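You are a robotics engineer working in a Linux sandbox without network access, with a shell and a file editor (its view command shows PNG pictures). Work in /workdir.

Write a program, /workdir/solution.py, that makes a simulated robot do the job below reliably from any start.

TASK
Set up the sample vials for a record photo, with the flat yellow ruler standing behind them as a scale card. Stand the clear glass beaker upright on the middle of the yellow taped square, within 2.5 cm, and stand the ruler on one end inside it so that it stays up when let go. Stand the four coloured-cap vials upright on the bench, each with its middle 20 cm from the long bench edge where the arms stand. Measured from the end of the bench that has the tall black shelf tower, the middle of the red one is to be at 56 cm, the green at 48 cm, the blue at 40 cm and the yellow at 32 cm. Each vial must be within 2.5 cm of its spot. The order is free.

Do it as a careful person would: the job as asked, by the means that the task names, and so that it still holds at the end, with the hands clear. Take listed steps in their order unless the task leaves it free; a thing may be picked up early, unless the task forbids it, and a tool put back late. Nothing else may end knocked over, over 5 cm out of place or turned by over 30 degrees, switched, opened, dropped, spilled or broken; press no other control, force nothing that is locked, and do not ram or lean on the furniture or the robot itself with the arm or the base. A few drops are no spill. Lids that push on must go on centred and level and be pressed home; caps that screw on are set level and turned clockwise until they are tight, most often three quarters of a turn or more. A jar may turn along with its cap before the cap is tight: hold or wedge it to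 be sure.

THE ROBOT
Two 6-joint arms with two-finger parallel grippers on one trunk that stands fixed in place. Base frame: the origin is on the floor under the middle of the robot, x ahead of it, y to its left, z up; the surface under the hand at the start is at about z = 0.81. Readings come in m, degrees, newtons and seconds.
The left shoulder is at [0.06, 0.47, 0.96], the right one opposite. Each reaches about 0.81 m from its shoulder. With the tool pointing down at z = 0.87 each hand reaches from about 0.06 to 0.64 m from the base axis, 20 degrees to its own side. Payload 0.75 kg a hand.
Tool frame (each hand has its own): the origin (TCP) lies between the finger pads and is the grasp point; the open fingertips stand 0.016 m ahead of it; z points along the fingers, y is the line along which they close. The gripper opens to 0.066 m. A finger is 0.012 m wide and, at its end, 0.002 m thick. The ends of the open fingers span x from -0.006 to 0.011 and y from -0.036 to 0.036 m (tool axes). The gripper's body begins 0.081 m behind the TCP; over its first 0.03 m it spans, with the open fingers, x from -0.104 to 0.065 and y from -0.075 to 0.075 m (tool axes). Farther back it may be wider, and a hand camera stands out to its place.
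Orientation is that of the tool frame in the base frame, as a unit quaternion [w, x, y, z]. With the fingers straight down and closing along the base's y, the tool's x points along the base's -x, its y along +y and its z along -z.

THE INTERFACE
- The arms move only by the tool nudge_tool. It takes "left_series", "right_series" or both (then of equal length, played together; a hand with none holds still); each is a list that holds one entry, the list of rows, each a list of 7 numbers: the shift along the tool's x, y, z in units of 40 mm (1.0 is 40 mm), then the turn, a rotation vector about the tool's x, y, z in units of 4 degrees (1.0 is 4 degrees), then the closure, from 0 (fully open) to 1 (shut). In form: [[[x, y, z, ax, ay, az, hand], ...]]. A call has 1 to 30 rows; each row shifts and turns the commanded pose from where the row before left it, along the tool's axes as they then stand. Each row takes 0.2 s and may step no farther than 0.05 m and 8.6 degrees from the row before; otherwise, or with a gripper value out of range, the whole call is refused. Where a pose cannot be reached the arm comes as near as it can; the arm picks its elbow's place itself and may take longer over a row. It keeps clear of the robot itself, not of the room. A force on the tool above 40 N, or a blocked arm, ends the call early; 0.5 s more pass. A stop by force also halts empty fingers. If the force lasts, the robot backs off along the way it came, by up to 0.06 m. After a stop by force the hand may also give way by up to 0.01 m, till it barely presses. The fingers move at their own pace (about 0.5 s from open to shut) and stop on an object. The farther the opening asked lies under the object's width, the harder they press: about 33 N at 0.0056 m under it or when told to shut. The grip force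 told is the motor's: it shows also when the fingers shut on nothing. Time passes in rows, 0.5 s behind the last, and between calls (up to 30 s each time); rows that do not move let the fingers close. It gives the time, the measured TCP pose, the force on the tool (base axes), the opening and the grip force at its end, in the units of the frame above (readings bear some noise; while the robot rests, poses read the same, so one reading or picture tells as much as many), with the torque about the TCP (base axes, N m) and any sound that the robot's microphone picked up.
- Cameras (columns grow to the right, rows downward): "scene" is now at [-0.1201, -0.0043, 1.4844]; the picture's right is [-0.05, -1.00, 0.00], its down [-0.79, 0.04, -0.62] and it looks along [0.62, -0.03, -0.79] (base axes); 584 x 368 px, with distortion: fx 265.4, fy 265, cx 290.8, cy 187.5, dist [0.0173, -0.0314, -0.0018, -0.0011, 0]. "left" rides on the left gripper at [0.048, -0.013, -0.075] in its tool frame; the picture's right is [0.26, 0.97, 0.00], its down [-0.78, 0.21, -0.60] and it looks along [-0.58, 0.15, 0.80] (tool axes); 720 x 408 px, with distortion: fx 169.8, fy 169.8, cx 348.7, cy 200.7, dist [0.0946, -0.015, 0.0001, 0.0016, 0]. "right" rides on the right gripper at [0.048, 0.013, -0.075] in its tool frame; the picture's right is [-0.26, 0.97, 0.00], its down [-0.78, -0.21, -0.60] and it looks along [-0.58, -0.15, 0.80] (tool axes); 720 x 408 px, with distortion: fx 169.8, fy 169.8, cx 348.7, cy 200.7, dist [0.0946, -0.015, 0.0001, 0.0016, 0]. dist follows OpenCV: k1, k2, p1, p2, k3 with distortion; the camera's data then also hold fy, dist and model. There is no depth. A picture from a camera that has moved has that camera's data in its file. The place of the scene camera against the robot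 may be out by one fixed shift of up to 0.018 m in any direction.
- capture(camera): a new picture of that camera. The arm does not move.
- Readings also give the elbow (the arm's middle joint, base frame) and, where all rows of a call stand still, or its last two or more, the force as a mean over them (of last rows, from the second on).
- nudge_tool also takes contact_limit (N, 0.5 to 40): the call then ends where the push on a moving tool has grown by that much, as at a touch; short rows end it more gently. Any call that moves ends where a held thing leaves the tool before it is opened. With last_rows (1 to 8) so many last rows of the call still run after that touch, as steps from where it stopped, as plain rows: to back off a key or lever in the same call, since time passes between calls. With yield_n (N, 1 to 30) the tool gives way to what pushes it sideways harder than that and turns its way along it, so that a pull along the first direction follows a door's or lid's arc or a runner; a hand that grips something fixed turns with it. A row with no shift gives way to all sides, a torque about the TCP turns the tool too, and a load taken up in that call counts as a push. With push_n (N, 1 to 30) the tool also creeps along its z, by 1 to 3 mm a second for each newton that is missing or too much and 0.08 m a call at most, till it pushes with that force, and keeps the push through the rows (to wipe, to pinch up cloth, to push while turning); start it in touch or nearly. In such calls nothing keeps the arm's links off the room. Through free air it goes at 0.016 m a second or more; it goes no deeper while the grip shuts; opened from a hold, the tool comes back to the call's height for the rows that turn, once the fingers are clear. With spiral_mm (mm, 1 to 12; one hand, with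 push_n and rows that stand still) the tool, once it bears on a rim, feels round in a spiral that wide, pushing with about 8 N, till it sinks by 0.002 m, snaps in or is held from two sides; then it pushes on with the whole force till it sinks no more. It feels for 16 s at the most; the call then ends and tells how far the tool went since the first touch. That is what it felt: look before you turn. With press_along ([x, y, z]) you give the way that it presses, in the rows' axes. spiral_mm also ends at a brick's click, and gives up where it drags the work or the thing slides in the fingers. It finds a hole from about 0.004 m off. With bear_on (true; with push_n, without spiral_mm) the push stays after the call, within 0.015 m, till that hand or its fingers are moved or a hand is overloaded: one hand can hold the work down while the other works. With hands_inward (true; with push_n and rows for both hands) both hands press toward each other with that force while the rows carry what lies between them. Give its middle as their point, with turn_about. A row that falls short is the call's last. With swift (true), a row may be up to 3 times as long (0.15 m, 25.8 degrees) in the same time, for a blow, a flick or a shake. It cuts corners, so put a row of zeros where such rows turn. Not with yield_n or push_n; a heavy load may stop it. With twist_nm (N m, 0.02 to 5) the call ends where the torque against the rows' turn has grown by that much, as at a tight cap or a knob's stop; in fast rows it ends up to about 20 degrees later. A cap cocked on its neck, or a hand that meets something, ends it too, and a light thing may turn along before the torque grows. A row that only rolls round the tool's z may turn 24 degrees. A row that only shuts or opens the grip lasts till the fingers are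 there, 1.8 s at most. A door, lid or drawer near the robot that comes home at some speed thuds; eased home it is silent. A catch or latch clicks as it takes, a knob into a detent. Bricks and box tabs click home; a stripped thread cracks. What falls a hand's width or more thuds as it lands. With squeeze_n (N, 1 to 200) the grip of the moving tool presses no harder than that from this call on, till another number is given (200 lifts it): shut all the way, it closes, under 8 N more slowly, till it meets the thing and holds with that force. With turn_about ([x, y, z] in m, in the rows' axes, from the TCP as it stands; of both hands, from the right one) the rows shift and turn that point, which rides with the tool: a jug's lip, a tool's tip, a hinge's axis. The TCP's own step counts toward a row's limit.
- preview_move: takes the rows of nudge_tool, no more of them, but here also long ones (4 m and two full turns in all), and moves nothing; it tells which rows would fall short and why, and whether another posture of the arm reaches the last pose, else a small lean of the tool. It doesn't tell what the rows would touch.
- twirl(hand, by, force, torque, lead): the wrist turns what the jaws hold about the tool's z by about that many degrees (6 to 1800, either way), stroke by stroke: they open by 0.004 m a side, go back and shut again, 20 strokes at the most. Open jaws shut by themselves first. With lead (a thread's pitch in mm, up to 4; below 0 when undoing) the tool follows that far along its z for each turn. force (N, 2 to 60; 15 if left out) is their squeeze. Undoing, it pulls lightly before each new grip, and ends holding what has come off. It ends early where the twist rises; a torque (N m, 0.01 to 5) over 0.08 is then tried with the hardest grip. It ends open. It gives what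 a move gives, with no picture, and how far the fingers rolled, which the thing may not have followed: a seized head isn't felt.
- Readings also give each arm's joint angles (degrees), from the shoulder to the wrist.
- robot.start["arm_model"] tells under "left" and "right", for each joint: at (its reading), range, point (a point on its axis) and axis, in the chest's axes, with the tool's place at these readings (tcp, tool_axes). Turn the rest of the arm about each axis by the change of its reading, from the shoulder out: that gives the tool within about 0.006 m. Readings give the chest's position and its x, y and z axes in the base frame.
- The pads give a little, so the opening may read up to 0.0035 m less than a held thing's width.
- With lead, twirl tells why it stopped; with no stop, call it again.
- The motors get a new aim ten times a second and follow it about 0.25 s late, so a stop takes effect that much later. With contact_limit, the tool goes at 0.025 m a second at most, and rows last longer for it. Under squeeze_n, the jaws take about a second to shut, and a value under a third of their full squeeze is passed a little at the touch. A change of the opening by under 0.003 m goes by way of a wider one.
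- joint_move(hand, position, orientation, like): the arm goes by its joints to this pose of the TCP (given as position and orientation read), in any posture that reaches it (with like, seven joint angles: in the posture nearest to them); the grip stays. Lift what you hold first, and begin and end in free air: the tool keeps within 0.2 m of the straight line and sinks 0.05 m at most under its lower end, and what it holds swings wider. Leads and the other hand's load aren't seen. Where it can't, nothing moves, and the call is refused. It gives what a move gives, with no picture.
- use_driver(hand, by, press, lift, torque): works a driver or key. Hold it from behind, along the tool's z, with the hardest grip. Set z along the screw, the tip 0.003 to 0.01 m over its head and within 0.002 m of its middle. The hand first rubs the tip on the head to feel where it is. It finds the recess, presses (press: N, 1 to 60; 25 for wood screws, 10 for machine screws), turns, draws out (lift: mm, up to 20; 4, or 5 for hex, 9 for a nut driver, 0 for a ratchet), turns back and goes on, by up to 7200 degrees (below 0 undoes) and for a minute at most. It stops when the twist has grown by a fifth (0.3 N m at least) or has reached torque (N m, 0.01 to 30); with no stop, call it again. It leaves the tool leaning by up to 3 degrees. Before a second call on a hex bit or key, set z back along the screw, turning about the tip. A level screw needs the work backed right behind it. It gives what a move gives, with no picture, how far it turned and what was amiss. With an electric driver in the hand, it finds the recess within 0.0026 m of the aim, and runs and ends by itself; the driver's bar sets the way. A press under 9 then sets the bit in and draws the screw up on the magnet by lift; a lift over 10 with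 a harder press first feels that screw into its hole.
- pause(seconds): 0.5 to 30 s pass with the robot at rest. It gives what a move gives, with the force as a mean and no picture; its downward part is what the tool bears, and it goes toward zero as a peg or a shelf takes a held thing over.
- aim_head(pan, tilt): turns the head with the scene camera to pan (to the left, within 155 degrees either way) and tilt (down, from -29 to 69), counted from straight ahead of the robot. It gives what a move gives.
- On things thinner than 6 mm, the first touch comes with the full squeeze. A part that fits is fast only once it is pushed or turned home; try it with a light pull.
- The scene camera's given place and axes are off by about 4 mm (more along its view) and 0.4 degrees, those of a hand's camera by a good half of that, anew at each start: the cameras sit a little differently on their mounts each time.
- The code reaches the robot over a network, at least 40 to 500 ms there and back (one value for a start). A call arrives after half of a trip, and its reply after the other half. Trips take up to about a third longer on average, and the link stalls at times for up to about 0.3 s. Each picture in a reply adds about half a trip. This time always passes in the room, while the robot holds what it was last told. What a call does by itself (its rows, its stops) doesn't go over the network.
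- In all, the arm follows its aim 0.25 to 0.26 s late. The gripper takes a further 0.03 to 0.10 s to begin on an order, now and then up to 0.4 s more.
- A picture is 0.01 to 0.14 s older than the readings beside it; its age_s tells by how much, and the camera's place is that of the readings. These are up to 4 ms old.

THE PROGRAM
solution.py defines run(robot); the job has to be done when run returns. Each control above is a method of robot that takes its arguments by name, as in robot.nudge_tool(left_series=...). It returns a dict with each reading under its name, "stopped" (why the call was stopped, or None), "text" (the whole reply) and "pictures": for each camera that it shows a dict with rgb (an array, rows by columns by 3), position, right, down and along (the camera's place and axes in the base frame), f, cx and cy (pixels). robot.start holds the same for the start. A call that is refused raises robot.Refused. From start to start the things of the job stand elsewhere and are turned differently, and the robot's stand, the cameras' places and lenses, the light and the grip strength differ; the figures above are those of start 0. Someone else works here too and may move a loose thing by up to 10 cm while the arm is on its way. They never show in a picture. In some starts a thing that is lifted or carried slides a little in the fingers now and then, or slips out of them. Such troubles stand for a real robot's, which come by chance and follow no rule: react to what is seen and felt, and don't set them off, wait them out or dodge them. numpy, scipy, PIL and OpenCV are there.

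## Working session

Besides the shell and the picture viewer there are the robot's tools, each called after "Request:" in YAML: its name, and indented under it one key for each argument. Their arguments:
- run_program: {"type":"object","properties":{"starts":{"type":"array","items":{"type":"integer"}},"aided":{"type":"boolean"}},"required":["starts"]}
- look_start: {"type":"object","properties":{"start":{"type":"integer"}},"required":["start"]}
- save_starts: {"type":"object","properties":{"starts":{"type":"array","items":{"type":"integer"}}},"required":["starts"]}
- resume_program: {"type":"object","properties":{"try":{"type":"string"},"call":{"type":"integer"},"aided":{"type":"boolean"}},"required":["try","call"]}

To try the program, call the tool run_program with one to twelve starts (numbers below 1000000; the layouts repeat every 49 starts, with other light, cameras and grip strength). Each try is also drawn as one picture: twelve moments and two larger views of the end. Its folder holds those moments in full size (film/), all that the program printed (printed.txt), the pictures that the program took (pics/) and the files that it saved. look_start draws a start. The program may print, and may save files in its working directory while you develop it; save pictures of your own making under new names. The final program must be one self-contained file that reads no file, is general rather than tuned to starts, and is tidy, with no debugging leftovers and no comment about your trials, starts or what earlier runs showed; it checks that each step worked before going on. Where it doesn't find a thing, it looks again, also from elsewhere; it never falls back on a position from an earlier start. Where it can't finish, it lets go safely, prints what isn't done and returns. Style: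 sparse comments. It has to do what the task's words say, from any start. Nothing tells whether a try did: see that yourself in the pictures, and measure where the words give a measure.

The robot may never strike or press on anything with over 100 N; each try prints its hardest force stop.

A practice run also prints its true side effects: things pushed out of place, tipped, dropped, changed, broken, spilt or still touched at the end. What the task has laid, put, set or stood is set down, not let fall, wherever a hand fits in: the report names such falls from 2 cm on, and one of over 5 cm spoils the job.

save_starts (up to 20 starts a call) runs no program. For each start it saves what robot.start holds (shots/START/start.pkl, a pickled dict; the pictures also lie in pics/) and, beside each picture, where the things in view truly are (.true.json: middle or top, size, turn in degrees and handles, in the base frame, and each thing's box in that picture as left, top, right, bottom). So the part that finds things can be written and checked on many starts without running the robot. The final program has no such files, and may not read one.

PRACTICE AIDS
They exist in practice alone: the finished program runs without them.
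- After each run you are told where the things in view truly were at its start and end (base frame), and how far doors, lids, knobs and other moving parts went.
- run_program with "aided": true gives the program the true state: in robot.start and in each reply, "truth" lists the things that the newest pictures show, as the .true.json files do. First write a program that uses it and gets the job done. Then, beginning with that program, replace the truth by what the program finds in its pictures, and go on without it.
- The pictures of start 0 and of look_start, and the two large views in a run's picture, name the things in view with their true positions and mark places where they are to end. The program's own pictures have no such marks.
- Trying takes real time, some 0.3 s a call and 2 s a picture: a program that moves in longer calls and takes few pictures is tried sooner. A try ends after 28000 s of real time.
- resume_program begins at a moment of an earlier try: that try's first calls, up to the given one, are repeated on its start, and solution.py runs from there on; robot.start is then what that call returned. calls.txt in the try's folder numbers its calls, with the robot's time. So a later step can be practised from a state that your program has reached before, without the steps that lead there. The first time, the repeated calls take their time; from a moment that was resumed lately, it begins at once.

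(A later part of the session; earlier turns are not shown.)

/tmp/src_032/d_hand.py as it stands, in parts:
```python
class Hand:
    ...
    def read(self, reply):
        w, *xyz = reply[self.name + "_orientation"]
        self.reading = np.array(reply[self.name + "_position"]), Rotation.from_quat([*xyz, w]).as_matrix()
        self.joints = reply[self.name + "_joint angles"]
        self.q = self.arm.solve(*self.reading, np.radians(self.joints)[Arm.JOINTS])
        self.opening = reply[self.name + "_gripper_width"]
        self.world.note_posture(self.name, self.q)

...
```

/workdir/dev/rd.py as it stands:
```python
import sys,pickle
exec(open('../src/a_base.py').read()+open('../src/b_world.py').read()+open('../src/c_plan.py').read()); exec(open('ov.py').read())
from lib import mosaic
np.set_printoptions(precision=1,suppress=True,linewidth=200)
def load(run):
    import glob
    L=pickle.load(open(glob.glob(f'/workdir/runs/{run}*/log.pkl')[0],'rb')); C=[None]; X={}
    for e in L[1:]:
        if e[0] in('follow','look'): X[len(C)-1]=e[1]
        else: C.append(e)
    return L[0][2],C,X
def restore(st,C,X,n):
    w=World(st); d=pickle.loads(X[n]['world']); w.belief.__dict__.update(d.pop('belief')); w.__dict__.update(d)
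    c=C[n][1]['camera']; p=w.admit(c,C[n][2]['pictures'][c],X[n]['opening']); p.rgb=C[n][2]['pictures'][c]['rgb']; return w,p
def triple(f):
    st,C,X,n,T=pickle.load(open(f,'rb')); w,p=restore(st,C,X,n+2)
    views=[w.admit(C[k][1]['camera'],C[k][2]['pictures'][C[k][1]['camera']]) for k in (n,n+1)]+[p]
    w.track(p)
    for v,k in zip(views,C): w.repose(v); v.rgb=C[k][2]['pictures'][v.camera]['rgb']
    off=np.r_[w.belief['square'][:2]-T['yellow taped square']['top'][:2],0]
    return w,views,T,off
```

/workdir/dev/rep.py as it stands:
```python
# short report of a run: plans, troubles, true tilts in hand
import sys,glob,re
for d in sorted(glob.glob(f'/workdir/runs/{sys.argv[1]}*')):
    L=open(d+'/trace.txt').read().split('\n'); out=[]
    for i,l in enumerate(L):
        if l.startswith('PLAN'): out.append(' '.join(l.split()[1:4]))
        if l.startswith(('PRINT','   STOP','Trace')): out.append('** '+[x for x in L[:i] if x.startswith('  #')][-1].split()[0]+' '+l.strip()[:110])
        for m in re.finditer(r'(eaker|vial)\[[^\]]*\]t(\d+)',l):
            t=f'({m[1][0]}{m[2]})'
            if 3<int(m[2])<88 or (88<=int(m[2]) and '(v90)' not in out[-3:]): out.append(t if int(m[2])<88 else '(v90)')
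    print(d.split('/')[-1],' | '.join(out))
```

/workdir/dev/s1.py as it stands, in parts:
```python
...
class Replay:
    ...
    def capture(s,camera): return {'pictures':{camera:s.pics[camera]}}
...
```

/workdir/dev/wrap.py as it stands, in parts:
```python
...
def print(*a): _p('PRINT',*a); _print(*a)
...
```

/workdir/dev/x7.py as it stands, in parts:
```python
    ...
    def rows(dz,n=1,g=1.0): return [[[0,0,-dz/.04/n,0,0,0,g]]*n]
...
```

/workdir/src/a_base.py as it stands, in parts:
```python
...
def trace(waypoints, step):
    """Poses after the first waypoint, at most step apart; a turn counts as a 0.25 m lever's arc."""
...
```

Request:
run_program:
  starts: [147,148,149,150,151,152,153,154,155,156]
  aided: true

```text
start 147: the program ran to its end; ended at 316 s after 156 calls; force stops 0; side effects: none; picture: runs/033_start147/film.png
truly, at the start (base frame, m): sample vial middle [0.427, 0.199, 0.833], turned -168.0 degrees; black bench top [0.588, 0.115, 0.81], turned -90.0 degrees; sample vial middle [0.516, 0.15, 0.833], turned -90.0 degrees; lab beaker middle [0.651, -0.142, 0.857], turned 162.0 degrees; yellow taped square top [0.542, -0.06, 0.81], turned -90.0 degrees; ruler middle [0.388, -0.049, 0.811], turned 92.0 degrees; sample vial middle [0.455, -0.294, 0.833], turned 142.0 degrees; sample vial middle [0.501, -0.275, 0.833], turned -61.0 degrees; microplate lid middle [0.608, 0.09, 0.823], turned -90.0 degrees; microplate middle [0.608, 0.09, 0.817], turned -90.0 degrees
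truly, at the end (base frame, m): sample vial middle [0.437, 0.061, 0.833], turned -177.0 degrees; black bench top [0.588, 0.115, 0.81], turned -90.0 degrees; sample vial middle [0.434, -0.015, 0.833], turned -69.0 degrees; lab beaker middle [0.543, -0.064, 0.857], turned -171.0 degrees; yellow taped square top [0.542, -0.06, 0.81], turned -90.0 degrees; ruler middle [0.592, -0.059, 0.951], turned 6.0 degrees; sample vial middle [0.437, -0.093, 0.833], turned 164.0 degrees; sample vial middle [0.438, -0.175, 0.833], turned -45.0 degrees; microplate middle [0.615, 0.435, 0.817], turned -89.0 degrees; vial rack middle [0.621, 0.26, 0.824], turned -90.0 degrees; twenty gram test weight middle [0.616, 0.576, 0.827], turned -90.0 degrees; fifty gram test weight middle [0.616, 0.607, 0.831], turned -90.0 degrees; test weight stand middle [0.616, 0.61, 0.818], turned -90.0 degrees
truly, parts that move: front clamp jaw slides from -1 (shut) to 3 (open) mm: -1.1 at the start, -1.1 to -1.1 on the way, -1.1 at the end; rear clamp jaw slides from -1 (shut) to 3 (open) mm: -1.1 at the start, -1.1 to -1.1 on the way, -1.1 at the end; clamp valve turns from 0 (shut) to 90 (open) degrees: 0 at the start, 0 to 0 on the way, 0 at the end; emergency stop slides from 0 (shut) to 6 (open) mm: 0 at the start, 0 to 0 on the way, 0 at the end; air pump switch turns from 0 (shut) to 90 (open) degrees: 0 at the start, 0 to 0 on the way, 0 at the end; shaker heat dial turns from -60 (shut) to 60 (open) degrees: -60 at the start, -60 to -60 on the way, -60 at the end
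everything is in place

start 148: the program ran to its end; ended at 49 s after 20 calls; force stops 0; side effects: beaker is still touched; picture: runs/033_start148/film.png
truly, at the start (base frame, m): sample vial middle [0.429, 0.205, 0.833], turned -17.0 degrees; black bench top [0.588, 0.165, 0.81], turned -90.0 degrees; sample vial middle [0.518, 0.198, 0.833], turned -54.0 degrees; lab beaker middle [0.576, -0.223, 0.857], turned -51.0 degrees; yellow taped square top [0.542, -0.01, 0.81], turned -90.0 degrees; ruler middle [0.342, 0.014, 0.811], turned 100.0 degrees; sample vial middle [0.407, -0.262, 0.833], turned -69.0 degrees; sample vial middle [0.482, -0.233, 0.833], turned -28.0 degrees; microplate lid middle [0.602, 0.14, 0.823], turned -90.0 degrees; microplate middle [0.602, 0.14, 0.817], turned -90.0 degrees
truly, at the end (base frame, m): sample vial middle [0.429, 0.205, 0.833], turned -17.0 degrees; black bench top [0.588, 0.165, 0.81], turned -90.0 degrees; sample vial middle [0.518, 0.198, 0.833], turned -54.0 degrees; lab beaker middle [0.58, -0.222, 0.861], turned -54.0 degrees; yellow taped square top [0.542, -0.01, 0.81], turned -90.0 degrees; ruler middle [0.342, 0.014, 0.811], turned 100.0 degrees; sample vial middle [0.407, -0.262, 0.833], turned -69.0 degrees; sample vial middle [0.482, -0.233, 0.833], turned -28.0 degrees; microplate lid middle [0.602, 0.14, 0.823], turned -90.0 degrees; microplate middle [0.602, 0.14, 0.817], turned -90.0 degrees; microplate middle [0.61, 0.485, 0.817], turned -88.0 degrees; vial rack middle [0.615, 0.31, 0.824], turned -90.0 degrees; twenty gram test weight middle [0.61, 0.626, 0.827], turned -90.0 degrees
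beaker: the right arm was stopped: stopped in row 5 (right hand): the held thing left the tool; the commanded pose is now the measured one
CRASH s,*a,**k); after(s,r,*a,**k); return r
  File "solution.py", line 1353, in follow
    if np.abs(self.q - q).max() > 0.6 or np.linalg.norm(self.pose[0] - waypoints[-1][0]) > 0.05:
                                                                       ~~~~~~~~~^^^^
IndexError: list index out of range

start 149: the program ran to its end; ended at 322 s after 158 calls; force stops 0; side effects: none; picture: runs/033_start149/film.png
truly, at the start (base frame, m): sample vial middle [0.354, 0.255, 0.833], turned 163.0 degrees; black bench top [0.588, 0.215, 0.81], turned -90.0 degrees; sample vial middle [0.446, 0.254, 0.833], turned -156.0 degrees; lab beaker middle [0.506, -0.064, 0.857], turned 179.0 degrees; yellow taped square top [0.542, 0.04, 0.81], turned -90.0 degrees; ruler middle [0.301, 0.104, 0.811], turned -90.0 degrees; sample vial middle [0.335, -0.216, 0.833], turned 83.0 degrees; sample vial middle [0.424, -0.209, 0.833], turned -143.0 degrees; microplate lid middle [0.542, 0.153, 0.823], turned -90.0 degrees; microplate middle [0.542, 0.153, 0.817], turned -90.0 degrees; vial rack middle [0.555, 0.323, 0.824], turned -90.0 degrees
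truly, at the end (base frame, m): sample vial middle [0.436, 0.164, 0.833], turned 135.0 degrees; black bench top [0.588, 0.215, 0.81], turned -90.0 degrees; sample vial middle [0.438, 0.083, 0.833], turned -172.0 degrees; lab beaker middle [0.545, 0.035, 0.857], turned -163.0 degrees; yellow taped square top [0.542, 0.04, 0.81], turned -90.0 degrees; ruler middle [0.596, 0.023, 0.95], turned -13.0 degrees; sample vial middle [0.436, 0.008, 0.833], turned 116.0 degrees; sample vial middle [0.433, -0.073, 0.833], turned -132.0 degrees; vial rack middle [0.555, 0.323, 0.824], turned -90.0 degrees; microplate middle [0.55, 0.498, 0.817], turned -88.0 degrees; twenty gram test weight middle [0.55, 0.639, 0.827], turned -90.0 degrees; microplate lid middle [0.542, 0.153, 0.823], turned -90.0 degrees; fifty gram test weight middle [0.55, 0.67, 0.831], turned -90.0 degrees; microplate middle [0.542, 0.153, 0.817], turned -90.0 degrees; test weight stand middle [0.55, 0.673, 0.818], turned -90.0 degrees
truly, parts that move: front clamp jaw slides from -1 (shut) to 3 (open) mm: -1.1 at the start, -1.1 to -1.1 on the way, -1.1 at the end; rear clamp jaw slides from -1 (shut) to 3 (open) mm: -1.1 at the start, -1.1 to -1.1 on the way, -1.1 at the end; clamp valve turns from 0 (shut) to 90 (open) degrees: 0 at the start, 0 to 0 on the way, 0 at the end; air pump switch turns from 0 (shut) to 90 (open) degrees: 0 at the start, 0 to 0 on the way, 0 at the end; emergency stop slides from 0 (shut) to 6 (open) mm: 0 at the start, 0 to 0 on the way, 0 at the end
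everything is in place

start 150: the program ran to its end; ended at 374 s after 172 calls; force stops 0; side effects: none; picture: runs/033_start150/film.png
truly, at the start (base frame, m): sample vial middle [0.472, 0.241, 0.833], turned 31.0 degrees; black bench top [0.638, 0.165, 0.81], turned -90.0 degrees; sample vial middle [0.554, 0.215, 0.833], turned 8.0 degrees; lab beaker middle [0.699, -0.184, 0.857], turned -77.0 degrees; yellow taped square top [0.592, -0.01, 0.81], turned -90.0 degrees; ruler middle [0.38, -0.007, 0.811], turned -83.0 degrees; sample vial middle [0.453, -0.269, 0.833], turned -53.0 degrees; sample vial middle [0.525, -0.264, 0.833], turned -60.0 degrees; hundred gram test weight middle [0.657, 0.692, 0.835], turned -90.0 degrees; fifty gram test weight middle [0.657, 0.657, 0.831], turned -90.0 degrees; twenty gram test weight middle [0.657, 0.626, 0.827], turned -90.0 degrees; test weight stand middle [0.657, 0.66, 0.818], turned -90.0 degrees
truly, at the end (base frame, m): sample vial middle [0.487, 0.113, 0.833], turned 20.0 degrees; black bench top [0.638, 0.165, 0.81], turned -90.0 degrees; sample vial middle [0.486, 0.035, 0.833], turned 3.0 degrees; lab beaker middle [0.592, -0.013, 0.857], turned -67.0 degrees; yellow taped square top [0.592, -0.01, 0.81], turned -90.0 degrees; ruler middle [0.641, 0.004, 0.951], turned -158.0 degrees; sample vial middle [0.486, -0.041, 0.833], turned -11.0 degrees; sample vial middle [0.487, -0.122, 0.833], turned -44.0 degrees; microplate middle [0.657, 0.485, 0.817], turned -88.0 degrees
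truly, parts that move: front clamp jaw slides from -1 (shut) to 3 (open) mm: -1.1 at the start, -1.1 to -1.1 on the way, -1.1 at the end; rear clamp jaw slides from -1 (shut) to 3 (open) mm: -1.1 at the start, -1.1 to -1.1 on the way, -1.1 at the end; clamp valve turns from 0 (shut) to 90 (open) degrees: 0 at the start, 0 to 0 on the way, 0 at the end; air pump switch turns from 0 (shut) to 90 (open) degrees: 0 at the start, 0 to 0 on the way, 0 at the end; emergency stop slides from 0 (shut) to 6 (open) mm: 0 at the start, 0 to 0 on the way, 0 at the end
everything is in place

start 151: the program ran to its end; ended at 321 s after 158 calls; force stops 0; side effects: none; picture: runs/033_start151/film.png
truly, at the start (base frame, m): sample vial middle [0.427, 0.249, 0.833], turned -91.0 degrees; black bench top [0.588, 0.165, 0.81], turned -90.0 degrees; sample vial middle [0.507, 0.209, 0.833], turned -56.0 degrees; lab beaker middle [0.637, -0.193, 0.857], turned -141.0 degrees; yellow taped square top [0.542, -0.01, 0.81], turned -90.0 degrees; ruler middle [0.349, -0.081, 0.811], turned 91.0 degrees; sample vial middle [0.394, -0.225, 0.833], turned 134.0 degrees; sample vial middle [0.482, -0.214, 0.833], turned -26.0 degrees; microplate lid middle [0.594, 0.14, 0.823], turned -90.0 degrees; microplate middle [0.594, 0.14, 0.817], turned -90.0 degrees
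truly, at the end (base frame, m): sample vial middle [0.436, 0.115, 0.833], turned -103.0 degrees; black bench top [0.588, 0.165, 0.81], turned -90.0 degrees; sample vial middle [0.438, 0.033, 0.833], turned -86.0 degrees; lab beaker middle [0.547, -0.009, 0.857], turned -135.0 degrees; yellow taped square top [0.542, -0.01, 0.81], turned -90.0 degrees; ruler middle [0.595, 0.004, 0.951], turned 16.0 degrees; sample vial middle [0.436, -0.045, 0.833], turned 146.0 degrees; sample vial middle [0.438, -0.123, 0.833], turned -15.0 degrees; microplate middle [0.602, 0.485, 0.817], turned -88.0 degrees; vial rack middle [0.607, 0.31, 0.824], turned -90.0 degrees; twenty gram test weight middle [0.602, 0.626, 0.827], turned -90.0 degrees
truly, parts that move: front clamp jaw slides from -1 (shut) to 3 (open) mm: -1.1 at the start, -1.1 to -1.1 on the way, -1.1 at the end; rear clamp jaw slides from -1 (shut) to 3 (open) mm: -1.1 at the start, -1.1 to -1.1 on the way, -1.1 at the end; clamp valve turns from 0 (shut) to 90 (open) degrees: 0 at the start, 0 to 0 on the way, 0 at the end; emergency stop slides from 0 (shut) to 6 (open) mm: 0 at the start, 0 to 0 on the way, 0 at the end; air pump switch turns from 0 (shut) to 90 (open) degrees: 0 at the start, 0 to 0 on the way, 0 at the end; shaker heat dial turns from -60 (shut) to 60 (open) degrees: -60 at the start, -60 to -60 on the way, -60 at the end
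everything is in place

start 152: the program ran to its end; ended at 423 s after 188 calls; force stops 0; side effects: none; picture: runs/033_start152/film.png
truly, at the start (base frame, m): sample vial middle [0.399, 0.301, 0.833], turned -89.0 degrees; black bench top [0.588, 0.265, 0.81], turned -90.0 degrees; sample vial middle [0.483, 0.277, 0.833], turned -168.0 degrees; lab beaker middle [0.579, -0.147, 0.857], turned -131.0 degrees; yellow taped square top [0.542, 0.09, 0.81], turned -90.0 degrees; ruler middle [0.33, 0.094, 0.811], turned 85.0 degrees; sample vial middle [0.396, -0.155, 0.833], turned -166.0 degrees; sample vial middle [0.458, -0.157, 0.833], turned -140.0 degrees; microplate lid middle [0.588, 0.24, 0.823], turned -90.0 degrees; microplate middle [0.588, 0.24, 0.817], turned -90.0 degrees
truly, at the end (base frame, m): sample vial middle [0.436, 0.215, 0.833], turned -109.0 degrees; black bench top [0.588, 0.265, 0.81], turned -90.0 degrees; sample vial middle [0.436, 0.134, 0.833], turned 176.0 degrees; lab beaker middle [0.543, 0.088, 0.857], turned -63.0 degrees; yellow taped square top [0.542, 0.09, 0.81], turned -90.0 degrees; ruler middle [0.592, 0.072, 0.952], turned 164.0 degrees; sample vial middle [0.436, 0.052, 0.833], turned -129.0 degrees; sample vial middle [0.436, -0.026, 0.833], turned -119.0 degrees; vial rack middle [0.601, 0.41, 0.824], turned -90.0 degrees; microplate lid middle [0.588, 0.24, 0.823], turned -90.0 degrees; microplate middle [0.588, 0.24, 0.817], turned -90.0 degrees; microplate middle [0.596, 0.585, 0.817], turned -88.0 degrees
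truly, parts that move: front clamp jaw slides from -1 (shut) to 3 (open) mm: -1.1 at the start, -1.1 to -1.1 on the way, -1.1 at the end; rear clamp jaw slides from -1 (shut) to 3 (open) mm: -1.1 at the start, -1.1 to -1.1 on the way, -1.1 at the end; clamp valve turns from 0 (shut) to 90 (open) degrees: 0 at the start, 0 to 0 on the way, 0 at the end; emergency stop slides from 0 (shut) to 6 (open) mm: 0 at the start, 0 to 0 on the way, 0 at the end; air pump switch turns from 0 (shut) to 90 (open) degrees: 0 at the start, 0 to 0 on the way, 0 at the end
beaker: it is not where it was
everything is in place

start 153: the program ran to its end; ended at 319 s after 156 calls; force stops 0; side effects: none; picture: runs/033_start153/film.png
truly, at the start (base frame, m): sample vial middle [0.382, 0.286, 0.833], turned 29.0 degrees; black bench top [0.588, 0.215, 0.81], turned -90.0 degrees; sample vial middle [0.46, 0.238, 0.833], turned 5.0 degrees; lab beaker middle [0.456, -0.114, 0.857], turned -166.0 degrees; yellow taped square top [0.542, 0.04, 0.81], turned -90.0 degrees; ruler middle [0.313, 0.072, 0.811], turned 87.0 degrees; sample vial middle [0.35, -0.231, 0.833], turned 59.0 degrees; sample vial middle [0.42, -0.252, 0.833], turned -55.0 degrees; microplate lid middle [0.542, 0.159, 0.823], turned -90.0 degrees; microplate middle [0.542, 0.159, 0.817], turned -90.0 degrees; vial rack middle [0.555, 0.329, 0.824], turned -90.0 degrees
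truly, at the end (base frame, m): sample vial middle [0.438, 0.163, 0.833], turned 8.0 degrees; black bench top [0.588, 0.215, 0.81], turned -90.0 degrees; sample vial middle [0.437, 0.083, 0.833], turned -11.0 degrees; lab beaker middle [0.546, 0.037, 0.857], turned -152.0 degrees; yellow taped square top [0.542, 0.04, 0.81], turned -90.0 degrees; ruler middle [0.594, 0.021, 0.952], turned 161.0 degrees; sample vial middle [0.437, 0.006, 0.833], turned 96.0 degrees; sample vial middle [0.438, -0.075, 0.833], turned -32.0 degrees; vial rack middle [0.555, 0.329, 0.824], turned -90.0 degrees; microplate middle [0.55, 0.504, 0.817], turned -88.0 degrees; twenty gram test weight middle [0.55, 0.645, 0.827], turned -90.0 degrees; microplate lid middle [0.542, 0.159, 0.823], turned -90.0 degrees; microplate middle [0.542, 0.159, 0.817], turned -90.0 degrees; test weight stand middle [0.55, 0.679, 0.818], turned -90.0 degrees
truly, parts that move: front clamp jaw slides from -1 (shut) to 3 (open) mm: -1.1 at the start, -1.1 to -1.1 on the way, -1.1 at the end; rear clamp jaw slides from -1 (shut) to 3 (open) mm: -1.1 at the start, -1.1 to -1.1 on the way, -1.1 at the end; clamp valve turns from 0 (shut) to 90 (open) degrees: 0 at the start, 0 to 0 on the way, 0 at the end; air pump switch turns from 0 (shut) to 90 (open) degrees: 0 at the start, 0 to 0 on the way, 0 at the end; emergency stop slides from 0 (shut) to 6 (open) mm: 0 at the start, 0 to 0 on the way, 0 at the end
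everything is in place

start 154: the program ran to its end; ended at 317 s after 154 calls; force stops 0; side effects: none; picture: runs/033_start154/film.png
truly, at the start (base frame, m): sample vial middle [0.379, 0.201, 0.833], turned 93.0 degrees; black bench top [0.588, 0.165, 0.81], turned -90.0 degrees; sample vial middle [0.445, 0.21, 0.833], turned -135.0 degrees; lab beaker middle [0.623, -0.271, 0.857], turned 0.0 degrees; yellow taped square top [0.542, -0.01, 0.81], turned -90.0 degrees; ruler middle [0.305, 0.013, 0.811], turned 108.0 degrees; sample vial middle [0.361, -0.282, 0.833], turned 168.0 degrees; sample vial middle [0.45, -0.279, 0.833], turned -43.0 degrees; microplate lid middle [0.542, 0.102, 0.823], turned -90.0 degrees; microplate middle [0.542, 0.102, 0.817], turned -90.0 degrees; vial rack middle [0.555, 0.272, 0.824], turned -90.0 degrees
truly, at the end (base frame, m): sample vial middle [0.438, 0.111, 0.833], turned 90.0 degrees; black bench top [0.588, 0.165, 0.81], turned -90.0 degrees; sample vial middle [0.437, 0.033, 0.833], turned -173.0 degrees; lab beaker middle [0.545, -0.006, 0.857], turned 18.0 degrees; yellow taped square top [0.542, -0.01, 0.81], turned -90.0 degrees; ruler middle [0.593, -0.026, 0.952], turned 156.0 degrees; sample vial middle [0.438, -0.044, 0.833], turned -151.0 degrees; sample vial middle [0.438, -0.125, 0.833], turned -27.0 degrees; microplate middle [0.55, 0.447, 0.817], turned -88.0 degrees; vial rack middle [0.555, 0.272, 0.824], turned -90.0 degrees; twenty gram test weight middle [0.55, 0.588, 0.827], turned -90.0 degrees; fifty gram test weight middle [0.55, 0.619, 0.831], turned -90.0 degrees; test weight stand middle [0.55, 0.622, 0.818], turned -90.0 degrees; hundred gram test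 weight middle [0.55, 0.654, 0.835], turned -90.0 degrees
truly, parts that move: front clamp jaw slides from -1 (shut) to 3 (open) mm: -1.1 at the start, -1.1 to -1.1 on the way, -1.1 at the end; rear clamp jaw slides from -1 (shut) to 3 (open) mm: -1.1 at the start, -1.1 to -1.1 on the way, -1.1 at the end; clamp valve turns from 0 (shut) to 90 (open) degrees: 0 at the start, 0 to 0 on the way, 0 at the end; air pump switch turns from 0 (shut) to 90 (open) degrees: 0 at the start, 0 to 0 on the way, 0 at the end; emergency stop slides from 0 (shut) to 6 (open) mm: 0 at the start, 0 to 0 on the way, 0 at the end
everything is in place

start 155: the program ran to its end; ended at 339 s after 155 calls; force stops 0; side effects: none; picture: runs/033_start155/film.png
truly, at the start (base frame, m): sample vial middle [0.442, 0.198, 0.833], turned 109.0 degrees; black bench top [0.588, 0.165, 0.81], turned -90.0 degrees; sample vial middle [0.51, 0.183, 0.833], turned 146.0 degrees; lab beaker middle [0.53, -0.124, 0.857], turned 125.0 degrees; yellow taped square top [0.542, -0.01, 0.81], turned -90.0 degrees; ruler middle [0.343, 0.055, 0.811], turned -94.0 degrees; sample vial middle [0.419, -0.266, 0.833], turned 178.0 degrees; sample vial middle [0.484, -0.238, 0.833], turned -86.0 degrees; microplate lid middle [0.606, 0.14, 0.823], turned -90.0 degrees; microplate middle [0.606, 0.14, 0.817], turned -90.0 degrees
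truly, at the end (base frame, m): sample vial middle [0.436, 0.115, 0.833], turned 101.0 degrees; black bench top [0.588, 0.165, 0.81], turned -90.0 degrees; sample vial middle [0.437, 0.033, 0.833], turned 104.0 degrees; lab beaker middle [0.543, -0.015, 0.857], turned 118.0 degrees; yellow taped square top [0.542, -0.01, 0.81], turned -90.0 degrees; ruler middle [0.588, -0.041, 0.95], turned -29.0 degrees; sample vial middle [0.435, -0.044, 0.833], turned -163.0 degrees; sample vial middle [0.44, -0.123, 0.833], turned -72.0 degrees; microplate middle [0.614, 0.485, 0.817], turned -88.0 degrees; vial rack middle [0.619, 0.31, 0.824], turned -90.0 degrees; twenty gram test weight middle [0.614, 0.626, 0.827], turned -90.0 degrees
truly, parts that move: front clamp jaw slides from -1 (shut) to 3 (open) mm: -1.1 at the start, -1.1 to -1.1 on the way, -1.1 at the end; rear clamp jaw slides from -1 (shut) to 3 (open) mm: -1.1 at the start, -1.1 to -1.1 on the way, -1.1 at the end; clamp valve turns from 0 (shut) to 90 (open) degrees: 0 at the start, 0 to 0 on the way, 0 at the end; emergency stop slides from 0 (shut) to 6 (open) mm: 0 at the start, 0 to 0 on the way, 0 at the end; air pump switch turns from 0 (shut) to 90 (open) degrees: 0 at the start, 0 to 0 on the way, 0 at the end
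everything is in place

start 156: the program ran to its end; ended at 343 s after 155 calls; force stops 0; side effects: none; picture: runs/033_start156/film.png
truly, at the start (base frame, m): sample vial middle [0.412, 0.223, 0.833], turned -15.0 degrees; black bench top [0.588, 0.165, 0.81], turned -90.0 degrees; sample vial middle [0.464, 0.208, 0.833], turned -66.0 degrees; lab beaker middle [0.493, -0.164, 0.857], turned 84.0 degrees; yellow taped square top [0.542, -0.01, 0.81], turned -90.0 degrees; ruler middle [0.341, -0.008, 0.811], turned -107.0 degrees; sample vial middle [0.402, -0.254, 0.833], turned -3.0 degrees; sample vial middle [0.485, -0.276, 0.833], turned -23.0 degrees; microplate lid middle [0.571, 0.14, 0.823], turned -90.0 degrees; microplate middle [0.571, 0.14, 0.817], turned -90.0 degrees
truly, at the end (base frame, m): sample vial middle [0.435, 0.111, 0.833], turned -31.0 degrees; black bench top [0.588, 0.165, 0.81], turned -90.0 degrees; sample vial middle [0.436, 0.033, 0.833], turned -106.0 degrees; lab beaker middle [0.543, -0.01, 0.857], turned 74.0 degrees; yellow taped square top [0.542, -0.01, 0.81], turned -90.0 degrees; ruler middle [0.59, 0.012, 0.952], turned -156.0 degrees; sample vial middle [0.436, -0.041, 0.833], turned 15.0 degrees; sample vial middle [0.435, -0.123, 0.833], turned -5.0 degrees; microplate middle [0.579, 0.485, 0.817], turned -88.0 degrees; vial rack middle [0.584, 0.31, 0.824], turned -90.0 degrees; twenty gram test weight middle [0.579, 0.626, 0.827], turned -90.0 degrees; fifty gram test weight middle [0.579, 0.657, 0.831], turned -90.0 degrees
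truly, parts that move: front clamp jaw slides from -1 (shut) to 3 (open) mm: -1.1 at the start, -1.1 to -1.1 on the way, -1.1 at the end; rear clamp jaw slides from -1 (shut) to 3 (open) mm: -1.1 at the start, -1.1 to -1.1 on the way, -1.1 at the end; clamp valve turns from 0 (shut) to 90 (open) degrees: 0 at the start, 0 to 0 on the way, 0 at the end; air pump switch turns from 0 (shut) to 90 (open) degrees: 0 at the start, 0 to 0 on the way, 0 at the end; emergency stop slides from 0 (shut) to 6 (open) mm: 0 at the start, 0 to 0 on the way, 0 at the end
everything is in place
```

```bash
cd /workdir/runs; tail -42 033_start148/trace.txt | cut -c1-400; cd ../dev; python3 rep.py 033 | cut -c1-220
```

```text
    hand.follow([shifted(hand.pose, self.planner.lift_off(name, plan.pick))], 0.008)
    ~~~~~~~~~~~^^^^^^^^^^^^^^^^^^^^^^^^^^^^^^^^^^^^^^^^^^^^^^^^^^^^^^^^^^^^^^^^^^^^^
  File "solution.py", line 1693, in g
    r=f(s,*a,**k); after(s,r,*a,**k); return r
  File "solution.py", line 1352, in follow
    self.send(aims + aims[-1:] * 3 + [self.aim(q, 0)])
    ~~~~~~~~~^^^^^^^^^^^^^^^^^^^^^^^^^^^^^^^^^^^^^^^^^
  File "solution.py", line 1341, in send
    raise Trouble(f"the {self.name} arm was stopped: {reply['stopped']}")
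<run_path>.Trouble: the right arm was stopped: stopped in row 5 (right hand): the held thing left the tool; the commanded pose is now the measured one

During handling of the above exception, another exception occurred:

Traceback (most recent call last):
  File "solution.py", line 1739, in run
    try: _run(_R(robot))
         ~~~~^^^^^^^^^^^
  File "solution.py", line 1670, in run
    Job(robot).run()
    ~~~~~~~~~~~~~~^^
  File "solution.py", line 1660, in run
    self.attempt(plan)
    ~~~~~~~~~~~~^^^^^^
  File "solution.py", line 1598, in attempt
    hand.retrace()
    ~~~~~~~~~~~~^^
  File "solution.py", line 1363, in retrace
    self.follow([pose for pose in way_back if np.linalg.norm(pose[0] - self.trail[0][0]) > 0.012])
    ~~~~~~~~~~~^^^^^^^^^^^^^^^^^^^^^^^^^^^^^^^^^^^^^^^^^^^^^^^^^^^^^^^^^^^^^^^^^^^^^^^^^^^^^^^^^^^
  File "solution.py", line 1693, in g
    r=f(s,*a,**k); after(s,r,*a,**k); return r
  File "solution.py", line 1353, in follow
    if np.abs(self.q - q).max() > 0.6 or np.linalg.norm(self.pose[0] - waypoints[-1][0]) > 0.05:
                                                                       ~~~~~~~~~^^^^
IndexError: list index out of range

PRINT CRASH s,*a,**k); after(s,r,*a,**k); return r
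  File "solution.py", line 1353, in follow
    if np.abs(self.q - q).max() > 0.6 or np.linalg.norm(self.pose[0] - waypoints[-1][0]) > 0.05:
                                                                       ~~~~~~~~~^^^^
IndexError: list index out of range

033_start147 be:r c4.5 t50 | (e7) | ru:r c2.1 t8 | bl:r c0.0 t20 | ye:r c0.0 t20 | gr:l c0.6 t35 | re:l c0.0 t20 | NONE | ** #156 PRINT everything is in place
033_start148 be:r c4.0 t50 | ** #18 STOP time_s: 47.2 | ** #18 PRINT beaker: the right arm was stopped: stopped in row 5 (right hand): the held thing left the tool; the comm | ** #18 Traceback (most recent call last): | 
033_start149 be:l c6.3 t56 | (e4) | ru:l c1.3 t0 | bl:r c0.6 t35 | ye:r c0.0 t20 | gr:l c0.0 t20 | re:l c0.1 t20 | NONE | ** #158 PRINT everything is in place
033_start150 be:r c9.8 t56 | (e5) | ru:r c6.8 t12 | bl:r c0.5 t28 | ye:r c0.0 t20 | gr:l c0.5 t35 | re:l c0.0 t20 | NONE | ** #172 PRINT everything is in place
033_start151 be:r c4.0 t50 | ru:r c2.0 t4 | bl:r c0.1 t20 | ye:r c0.0 t20 | gr:l c0.1 t28 | re:l c0.0 t20 | NONE | ** #158 PRINT everything is in place
033_start152 be:r c1.8 t43 | ** #14 PRINT beaker: it is not where it was | be:r c1.1 t35 | (e4) | be:l c1.9 t43 | ru:l c0.6 t0 | bl:r c1.5 t40 | ye:r c0.2 t28 | gr:l c0.0 t20 | re:l c0.1 t20 | NONE | ** #188 PRINT everyt
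033_start153 be:r c7.2 t56 | ru:l c1.3 t0 | bl:r c0.6 t35 | ye:r c0.0 t20 | gr:l c0.0 t20 | re:l c0.1 t20 | NONE | ** #156 PRINT everything is in place
033_start154 be:r c3.8 t50 | ru:l c2.7 t4 | bl:r c0.3 t20 | ye:r c0.0 t20 | gr:l c0.2 t28 | re:l c0.0 t20 | NONE | ** #154 PRINT everything is in place
033_start155 be:r c4.0 t50 | ru:l c3.1 t4 | bl:r c0.2 t20 | ye:r c0.0 t20 | gr:l c0.1 t28 | re:l c0.0 t20 | NONE | ** #155 PRINT everything is in place
033_start156 be:r c3.8 t50 | ru:r c2.8 t8 | bl:r c0.1 t20 | ye:r c0.0 t20 | gr:l c0.2 t28 | re:l c0.0 t20 | NONE | ** #155 PRINT everything is in place
```

```bash
cd /workdir/runs; grep -v '^ *File\|^    [a-z~]' 033_start148/trace.txt | sed -n 20,62p | cut -c1-600; ls 033_start148 033_start148/film; cd ../dev; python3 - <<'E'
from rd import *
st,C,X=load('033_start148')
for n in (17,18): print(n,C[n][0],C[n][2]['text'][:1500])
E
```

```text
      T 
  #9 see left sq0.9 ru1.0 be0.7 re1.0 gr1.0 bl0.0
  #7 see scene ru1.0
  #8 see right ru1.0
  #9 see left ru1.0
SURVEY t=7 bea[ 573. -218.] ben[ 234. -439.] blu[ 404. -258.] gre[513. 203.] red[424. 209.] rul[339.  17. 812.] squ[539.  -6.] yel[ 479. -229.] ruler [100.  -0.   0.] benchyaw 0.3
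PLAN be:r c4.0 t50 y33 r441 y21 r522
  #10 r to [ 502. -283.  990.] err [-0.3 -0.2 -1.5] rot 0.5 F [ 2. -0. -2.] w 65.9 (0.03,)
      T 
  #11 see right sq1.0 ru1.0 be0.8 re1.0 gr1.0
     beaker True [ 574.3 -218.4] score 0.43
  #12 r jaws 0.028 -> 28.0 0.1 [ 503.7 -284.8  988.1]
  #13 r to [ 547. -202.  960.] err [ 1.2 -0.6 -1.7] rot 0.5 F [3. 1. 0.] w 28.0 (0.015,)
      T 
  #14 see right sq1.0 ru1.0 be0.2 re1.0 gr1.0
     beaker True [ 574.8 -218.7] score 0.38
  #15 r to [ 547. -202.  950.] err [-0.2 -1.4 -3.6] rot 0.6 F [-6. -2. -4.] w 28.0 (0.008, 0.7)
  #16 r to [ 547. -202.  905.] err [ 0.2 -1.  -0.7] rot 0.5 F [-1. -0. -4.] w 28.0 (0.008,)
      T 
  #17 see right sq1.0 ru1.0 be0.2 re1.0 gr1.0
     beaker True [ 575.4 -218.1] score 0.38
  #18 r jaws 0.0 -> 7.1 4.5 [ 548.6 -202.8  904.6]
   STOP time_s: 47.2
left_position: [0.3005, 0.4108, 1.0691]
left_orientation: [0.331, 0.357, 0.863, -0.134]
left_contact_force: [-0.8, -1.3, -0.7]
left_ft_torque: [-0.02, -0.09, 0.1]
left_gripper_width: 0.066
left_finger_force: 0.0
left_joint angles: [-13.2, -40.7, 0.0, 132.3, 37.5, 67.9, -66.3]
left_elbow: [-0.0871, 0.4366, 1.2261]
right_position: [0.5544, -0.2097, 0.9212]
right_orientation: [0.363, -0.
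PRINT beaker: the right arm was stopped: stopped in row 5 (right hand): the held thing left the tool; the commanded pose is now the measured one
Traceback (most recent call last):
<run_path>.Trouble: the right arm was stopped: stopped in row 5 (right hand): the held thing left the tool; the commanded pose is now the measured one

During handling of the above exception, another exception occurred:

Traceback (most recent call last):
033_start148:
calls.txt
film
film.png
log.pkl
ov004_scene.jpg
ov005_right.jpg
ov006_left.jpg
ov007_scene.jpg
ov008_right.jpg
ov009_left.jpg
ov011_right.jpg
ov014_right.jpg
ov017_right.jpg
pics
printed.txt
solution.py
trace.txt

033_start148/film:
00_0s.png
01_7s.png
02_7s.png
03_7s.png
04_15s.png
05_26s.png
06_26s.png
07_31s.png
08_37s.png
09_46s.png
10_46s.png
11_49s.png
17 capture taken
18 nudge_tool time_s: 45.7
left_position: [0.3005, 0.4108, 1.0692]
left_orientation: [0.331, 0.357, 0.863, -0.134]
left_contact_force: [2.6, 1.0, -0.4]
left_mean force: [3.35, 0.61, 0.14]
left_ft_torque: [0.01, 0.07, -0.03]
left_gripper_width: 0.066
left_finger_force: 0.1
left_joint angles: [-13.2, -40.7, 0.0, 132.3, 37.5, 67.9, -66.3]
left_elbow: [-0.0871, 0.4366, 1.2261]
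right_position: [0.5542, -0.2093, 0.9074]
right_orientation: [0.364, -0.454, 0.783, 0.221]
right_contact_force: [0.8, 0.9, 0.5]
right_mean force: [1.04, 1.19, -0.26]
right_ft_torque: [-0.15, -0.12, -0.15]
right_gripper_width: 0.0071
right_finger_force: 4.5
right_joint angles: [16.6, 26.9, 0.0, 96.7, 67.1, 36.1, -93.7]
right_elbow: [0.2399, -0.4172, 1.2016]
right joints allow a turn about the tool's z of: [270.0, -80.0]
chest position: [0.0001, -0.0, 0.96]
chest axes: [[1.0, 0.0, 0.0], [0.0, 1.0, 0.0], [0.0, 0.0, 1.0]]
head pan, tilt: [-2.9, 49.9]
```

View /workdir/runs/033_start148/film.png

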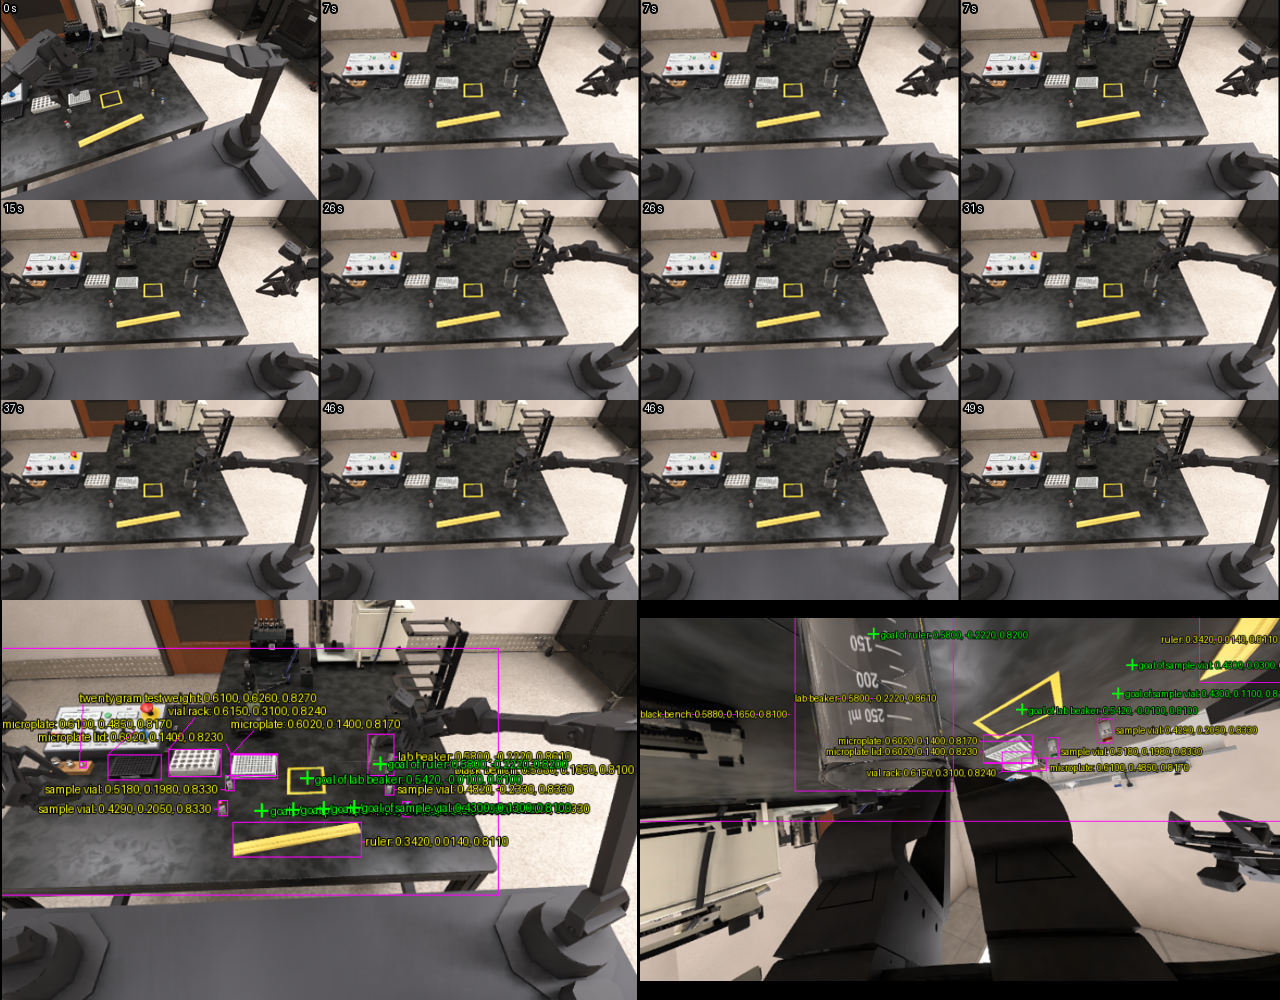

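```bash
cd /workdir/dev; python3 - <<'E'
from rd import *
st,C,X=load('033_start148')
for n in (18,19):
    o=C[n][2]; print(n,o['time_s'],o['right_position'],o['right_gripper_width'],o['right_finger_force'],o['stopped']); print(np.array(C[n][1]['right_series'][0]).round(2).tolist())
print(C[16][2]['time_s']); print(C[19][2]['text'][-700:])
E
cat ../runs/033_start148/calls.txt | tail -5; grep -h "jaws 0.0 ->" ../runs/0[23]*/trace.txt | awk '{w=$6; f=$7; k=(w<2?"empty":w<10?"beaker":w<25?"vial":"ruler"); n[k]++; if(f<25){print k,w,f}} END{for(k in n)print k,n[k]}' | sort | uniq -c | sort -k2 | head -60
```

```text
18 45.7 [0.5542, -0.2093, 0.9074] 0.0071 4.5 None
[[0.03, -0.02, -0.0, 0.04, 0.07, 0.02, 0.65], [0.0, 0.0, 0.0, 0.0, 0.0, 0.0, 0.72], [0.0, 0.0, 0.0, 0.0, 0.0, 0.0, 0.79], [0.0, 0.0, 0.0, 0.0, 0.0, 0.0, 0.86], [0.0, 0.0, 0.0, 0.0, 0.0, 0.0, 0.93], [0.0, 0.0, 0.0, 0.0, 0.0, 0.0, 1.0], [0.0, 0.0, 0.0, 0.0, 0.0, 0.0, 1.0], [0.0, 0.0, 0.0, 0.0, 0.0, 0.0, 1.0]]
19 47.2 [0.5544, -0.2097, 0.9212] 0.0022 28.0 stopped in row 5 (right hand): the held thing left the tool; the commanded pose is now the measured one
[[-0.33, -0.04, -0.2, 0.12, -0.26, -0.23, 1.0], [-0.12, 0.0, -0.1, -0.0, 0.01, -0.0, 1.0], [-0.12, 0.0, -0.1, -0.0, 0.01, -0.0, 1.0], [-0.12, 0.0, -0.1, -0.0, 0.01, -0.0, 1.0], [-0.12, 0.0, -0.1, -0.0, 0.01, -0.0, 1.0], [0.0, 0.0, 0.0, 0.0, 0.0, 0.0, 1.0], [0.0, 0.0, 0.0, 0.0, 0.0, 0.0, 1.0], [0.0, 0.0, 0.0, 0.0, 0.0, 0.0, 1.0], [0.3, 0.03, 0.19, -0.11, 0.23, 0.22, 1.0]]
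37.0
 [-13.2, -40.7, 0.0, 132.3, 37.5, 67.9, -66.3]
left_elbow: [-0.0871, 0.4366, 1.2261]
right_position: [0.5544, -0.2097, 0.9212]
right_orientation: [0.363, -0.455, 0.783, 0.22]
right_contact_force: [1.1, 0.3, 3.3]
right_ft_torque: [0.06, 0.21, 0.31]
right_gripper_width: 0.0022
right_finger_force: 28.0
right_joint angles: [16.6, 25.5, 0.0, 95.9, 64.1, 36.9, -90.2]
right_elbow: [0.2339, -0.4188, 1.2052]
right joints allow a turn about the tool's z of: [260.0, -80.0]
chest position: [0.0001, -0.0, 0.96]
chest axes: [[1.0, 0.0, 0.0], [0.0, 1.0, 0.0], [0.0, 0.0, 1.0]]
head pan, tilt: [-2.9, 49.9]
stopped in row 5 (right hand): the held thing left the tool; the commanded pose is now the measured one
16 37.0 s nudge_tool
17 37.1 s capture
18 45.7 s nudge_tool
19 47.2 s nudge_tool
20 49.1 s nudge_tool
      1 beaker 4.8 22.0
      1 beaker 5.1 3.1
      1 beaker 5.2 2.9
      1 beaker 5.3 3.6
      1 beaker 5.6 4.1
      1 beaker 5.7 24.9
      1 beaker 5.7 5.4
      1 beaker 5.8 5.0
      1 beaker 5.9 4.8
      1 beaker 6.0 5.3
      1 beaker 6.1 5.6
      1 beaker 6.2 3.5
      1 beaker 6.2 4.3
      1 beaker 6.2 6.2
      1 beaker 6.2 6.6
      1 beaker 6.2 7.4
      1 beaker 6.2 7.9
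      1 beaker 6.3 7.3
      1 beaker 6.3 7.7
      1 beaker 6.3 8.0
      1 beaker 6.3 9.1
      1 beaker 6.4 20.8
      1 beaker 6.6 13.4
      1 beaker 6.6 13.7
      1 beaker 6.6 8.5
      2 beaker 6.6 8.7
      1 beaker 6.7 14.2
      1 beaker 6.7 18.4
      1 beaker 6.7 7.7
      1 beaker 6.7 7.9
      1 beaker 6.7 8.3
      1 beaker 6.7 9.2
      1 beaker 6.8 7.3
      1 beaker 6.8 8.8
      1 beaker 6.8 9.1
      1 beaker 6.9 10.1
      1 beaker 7.0 17.8
      1 beaker 7.1 10.3
      1 beaker 7.1 4.5
      1 beaker 7.2 24.9
      1 beaker 7.2 9.7
      1 beaker 7.3 24.5
      1 beaker 7.5 9.7
      1 beaker 7.6 10.1
      1 beaker 7.6 21.1
      1 beaker 7.8 10.2
      1 beaker 71
      1 beaker 8.1 12.2
      1 beaker 8.2 10.5
      1 empty 0.0 12.5
      1 empty 0.0 12.7
      1 empty 0.0 16.1
      1 empty 0.0 16.7
      1 empty 0.0 17.0
      1 empty 0.0 17.6
      1 empty 0.0 19.3
      1 empty 0.0 19.6
      1 empty 0.0 19.9
      1 empty 0.0 20.4
      1 empty 0.0 20.5
```

```bash
cd /workdir/dev; cat > i3.py <<'E'
import glob,pickle,os,sys,numpy as np,re
for d in sorted(glob.glob('/workdir/runs/03[23]_*')+glob.glob('/workdir/runs/028_*')+glob.glob('/workdir/runs/027_*')):
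    try: L=pickle.load(open(d+'/log.pkl','rb'))
    except Exception: continue
    C=[e for e in L[1:] if e[0] not in('follow','look')]
    plans=re.findall(r'PLAN be:(\w) c\S+ t(\d+)',open(d+'/trace.txt').read())
    for i,e in enumerate(C):
        if e[0]!='nudge_tool': continue
        k=list(e[1])[0]; h=k.split('_')[0]; rows=e[1][k][0]
        if rows[-1][6]==1.0 and 0.6<rows[0][6]<0.7:
            nx=[c for c in C[i:i+7] if c[0]=='nudge_tool'][:5]
            print(os.path.basename(d),plans[:1],' '.join('%.1f/%.0f'%(c[2][h+'_gripper_width']*1e3,c[2][h+'_finger_force']) for c in nx),'dt %.1f'%(e[2]['time_s']-[c for c in C[:i] if 'time_s' in c[2]][-1][2]['time_s']))
E
python3 i3.py
```

```text
028_start98 [] 7.6/10 7.2/9 7.1/9 28.2/0 28.2/0 dt 8.8
028_start98 [] 6.1/6 6.1/5 6.2/5 27.9/0 27.9/0 dt 7.4
028_start98 [] 5.1/4 5.1/3 4.1/32 28.1/0 28.1/0 dt 7.2
028_start98 [] 3.7/32 3.5/32 3.7/32 27.6/0 27.6/0 dt 2.4
028_start98 [] 6.5/7 6.0/4 5.9/4 27.8/0 27.8/0 dt 7.8
028_start98 [] 4.5/32 3.8/32 3.8/32 27.8/0 27.8/0 dt 3.0
028_start98 [] 5.4/33 4.8/33 4.8/32 27.9/0 27.9/0 dt 2.6
028_start98 [] 5.1/29 0.0/25 28.4/0 28.4/0 28.4/0 dt 3.1
032_start103 [('r', '43')] 6.7/8 6.7/8 6.6/8 6.6/8 6.6/8 dt 7.4
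032_start103 [('r', '43')] 6.8/9 6.8/8 6.8/9 6.8/9 6.8/9 dt 8.0
032_start109 [('r', '56')] 6.3/8 6.3/8 5.9/7 6.0/6 6.0/8 dt 7.3
032_start116 [('r', '50')] 4.2/33 4.2/33 4.2/33 4.2/33 4.2/32 dt 2.5
032_start14 [('r', '50')] 6.2/4 6.2/4 6.2/5 6.2/4 5.9/4 dt 8.3
032_start52 [('r', '56')] 5.9/5 0.0/20 27.7/0 27.7/0 27.7/0 dt 7.2
032_start52 [('r', '56')] 4.7/26 4.7/26 4.5/26 4.5/26 4.5/26 dt 3.1
032_start58 [('r', '50')] 6.6/8 6.6/8 6.6/9 6.5/9 6.5/8 dt 9.1
033_start147 [('r', '50')] 6.7/8 5.6/5 5.6/4 5.6/5 5.5/4 dt 7.7
033_start148 [('r', '50')] 7.1/4 2.2/28 2.2/28 dt 8.7
033_start149 [('l', '56')] 4.3/32 4.3/33 4.3/33 4.3/32 4.3/34 dt 3.5
033_start150 [('r', '56')] 5.2/33 4.1/33 4.1/33 4.1/33 4.0/33 dt 4.7
033_start151 [('r', '50')] 5.3/33 5.3/33 4.9/33 4.9/34 4.9/33 dt 7.5
033_start152 [('r', '43')] 5.6/4 5.6/4 5.7/4 5.7/4 5.7/4 dt 7.9
033_start152 [('r', '43')] 2.9/30 2.9/30 2.9/30 3.0/30 3.0/30 dt 2.4
033_start153 [('r', '56')] 7.8/10 7.8/10 7.8/10 7.7/9 7.7/10 dt 8.0
033_start154 [('r', '50')] 3.0/33 3.0/33 2.6/34 2.6/33 2.6/33 dt 2.3
033_start155 [('r', '50')] 7.6/21 7.6/20 7.6/21 7.6/20 7.6/20 dt 3.2
033_start156 [('r', '50')] 6.2/6 6.2/7 6.2/6 5.3/4 5.3/4 dt 8.7
```

```bash
cd /workdir/dev; grep -l squeeze *.py ../src/*.py; cat > mkq.py <<'E'
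import sys
from rd import *
run,n,mode=sys.argv[1],int(sys.argv[2]),sys.argv[3]
st,C,X=load(run)
k=list(C[n][1])[0]; h=k.split('_')[0]
src=f'''
def run(robot):
    close={C[n][1][k][0]!r}
    lift={C[n+1][1][k][0]!r}
    def go(rows,**k):
        o=robot.nudge_tool({k}=[rows],**k)
        print('%.1f s w %.1f f %.1f'%(o['time_s'],o['{h}_gripper_width']*1e3,o['{h}_finger_force']),o['{h}_position'],o['stopped'],[(t['centre'],t.get('tilt')) for t in robot.capture(camera='scene')['truth'] if t['name']=='lab beaker'])
        return o
    mode={mode!r}
    if mode=='squeeze':
        go(close,squeeze_n=30)
    else:
        o=go(close)
        c=1-(o['{h}_gripper_width']+0.003)/0.066
        go([[0]*6+[c]]*2+[[0]*6+[1.0]]*3)
    go(lift)
    go([[0]*6+[1.0]]*3)
'''
open('/workdir/solution.py','w').write(src)
E
python3 mkq.py 033_start148 18 squeeze
```

```text
e2.py
e3.py
x8.py
```

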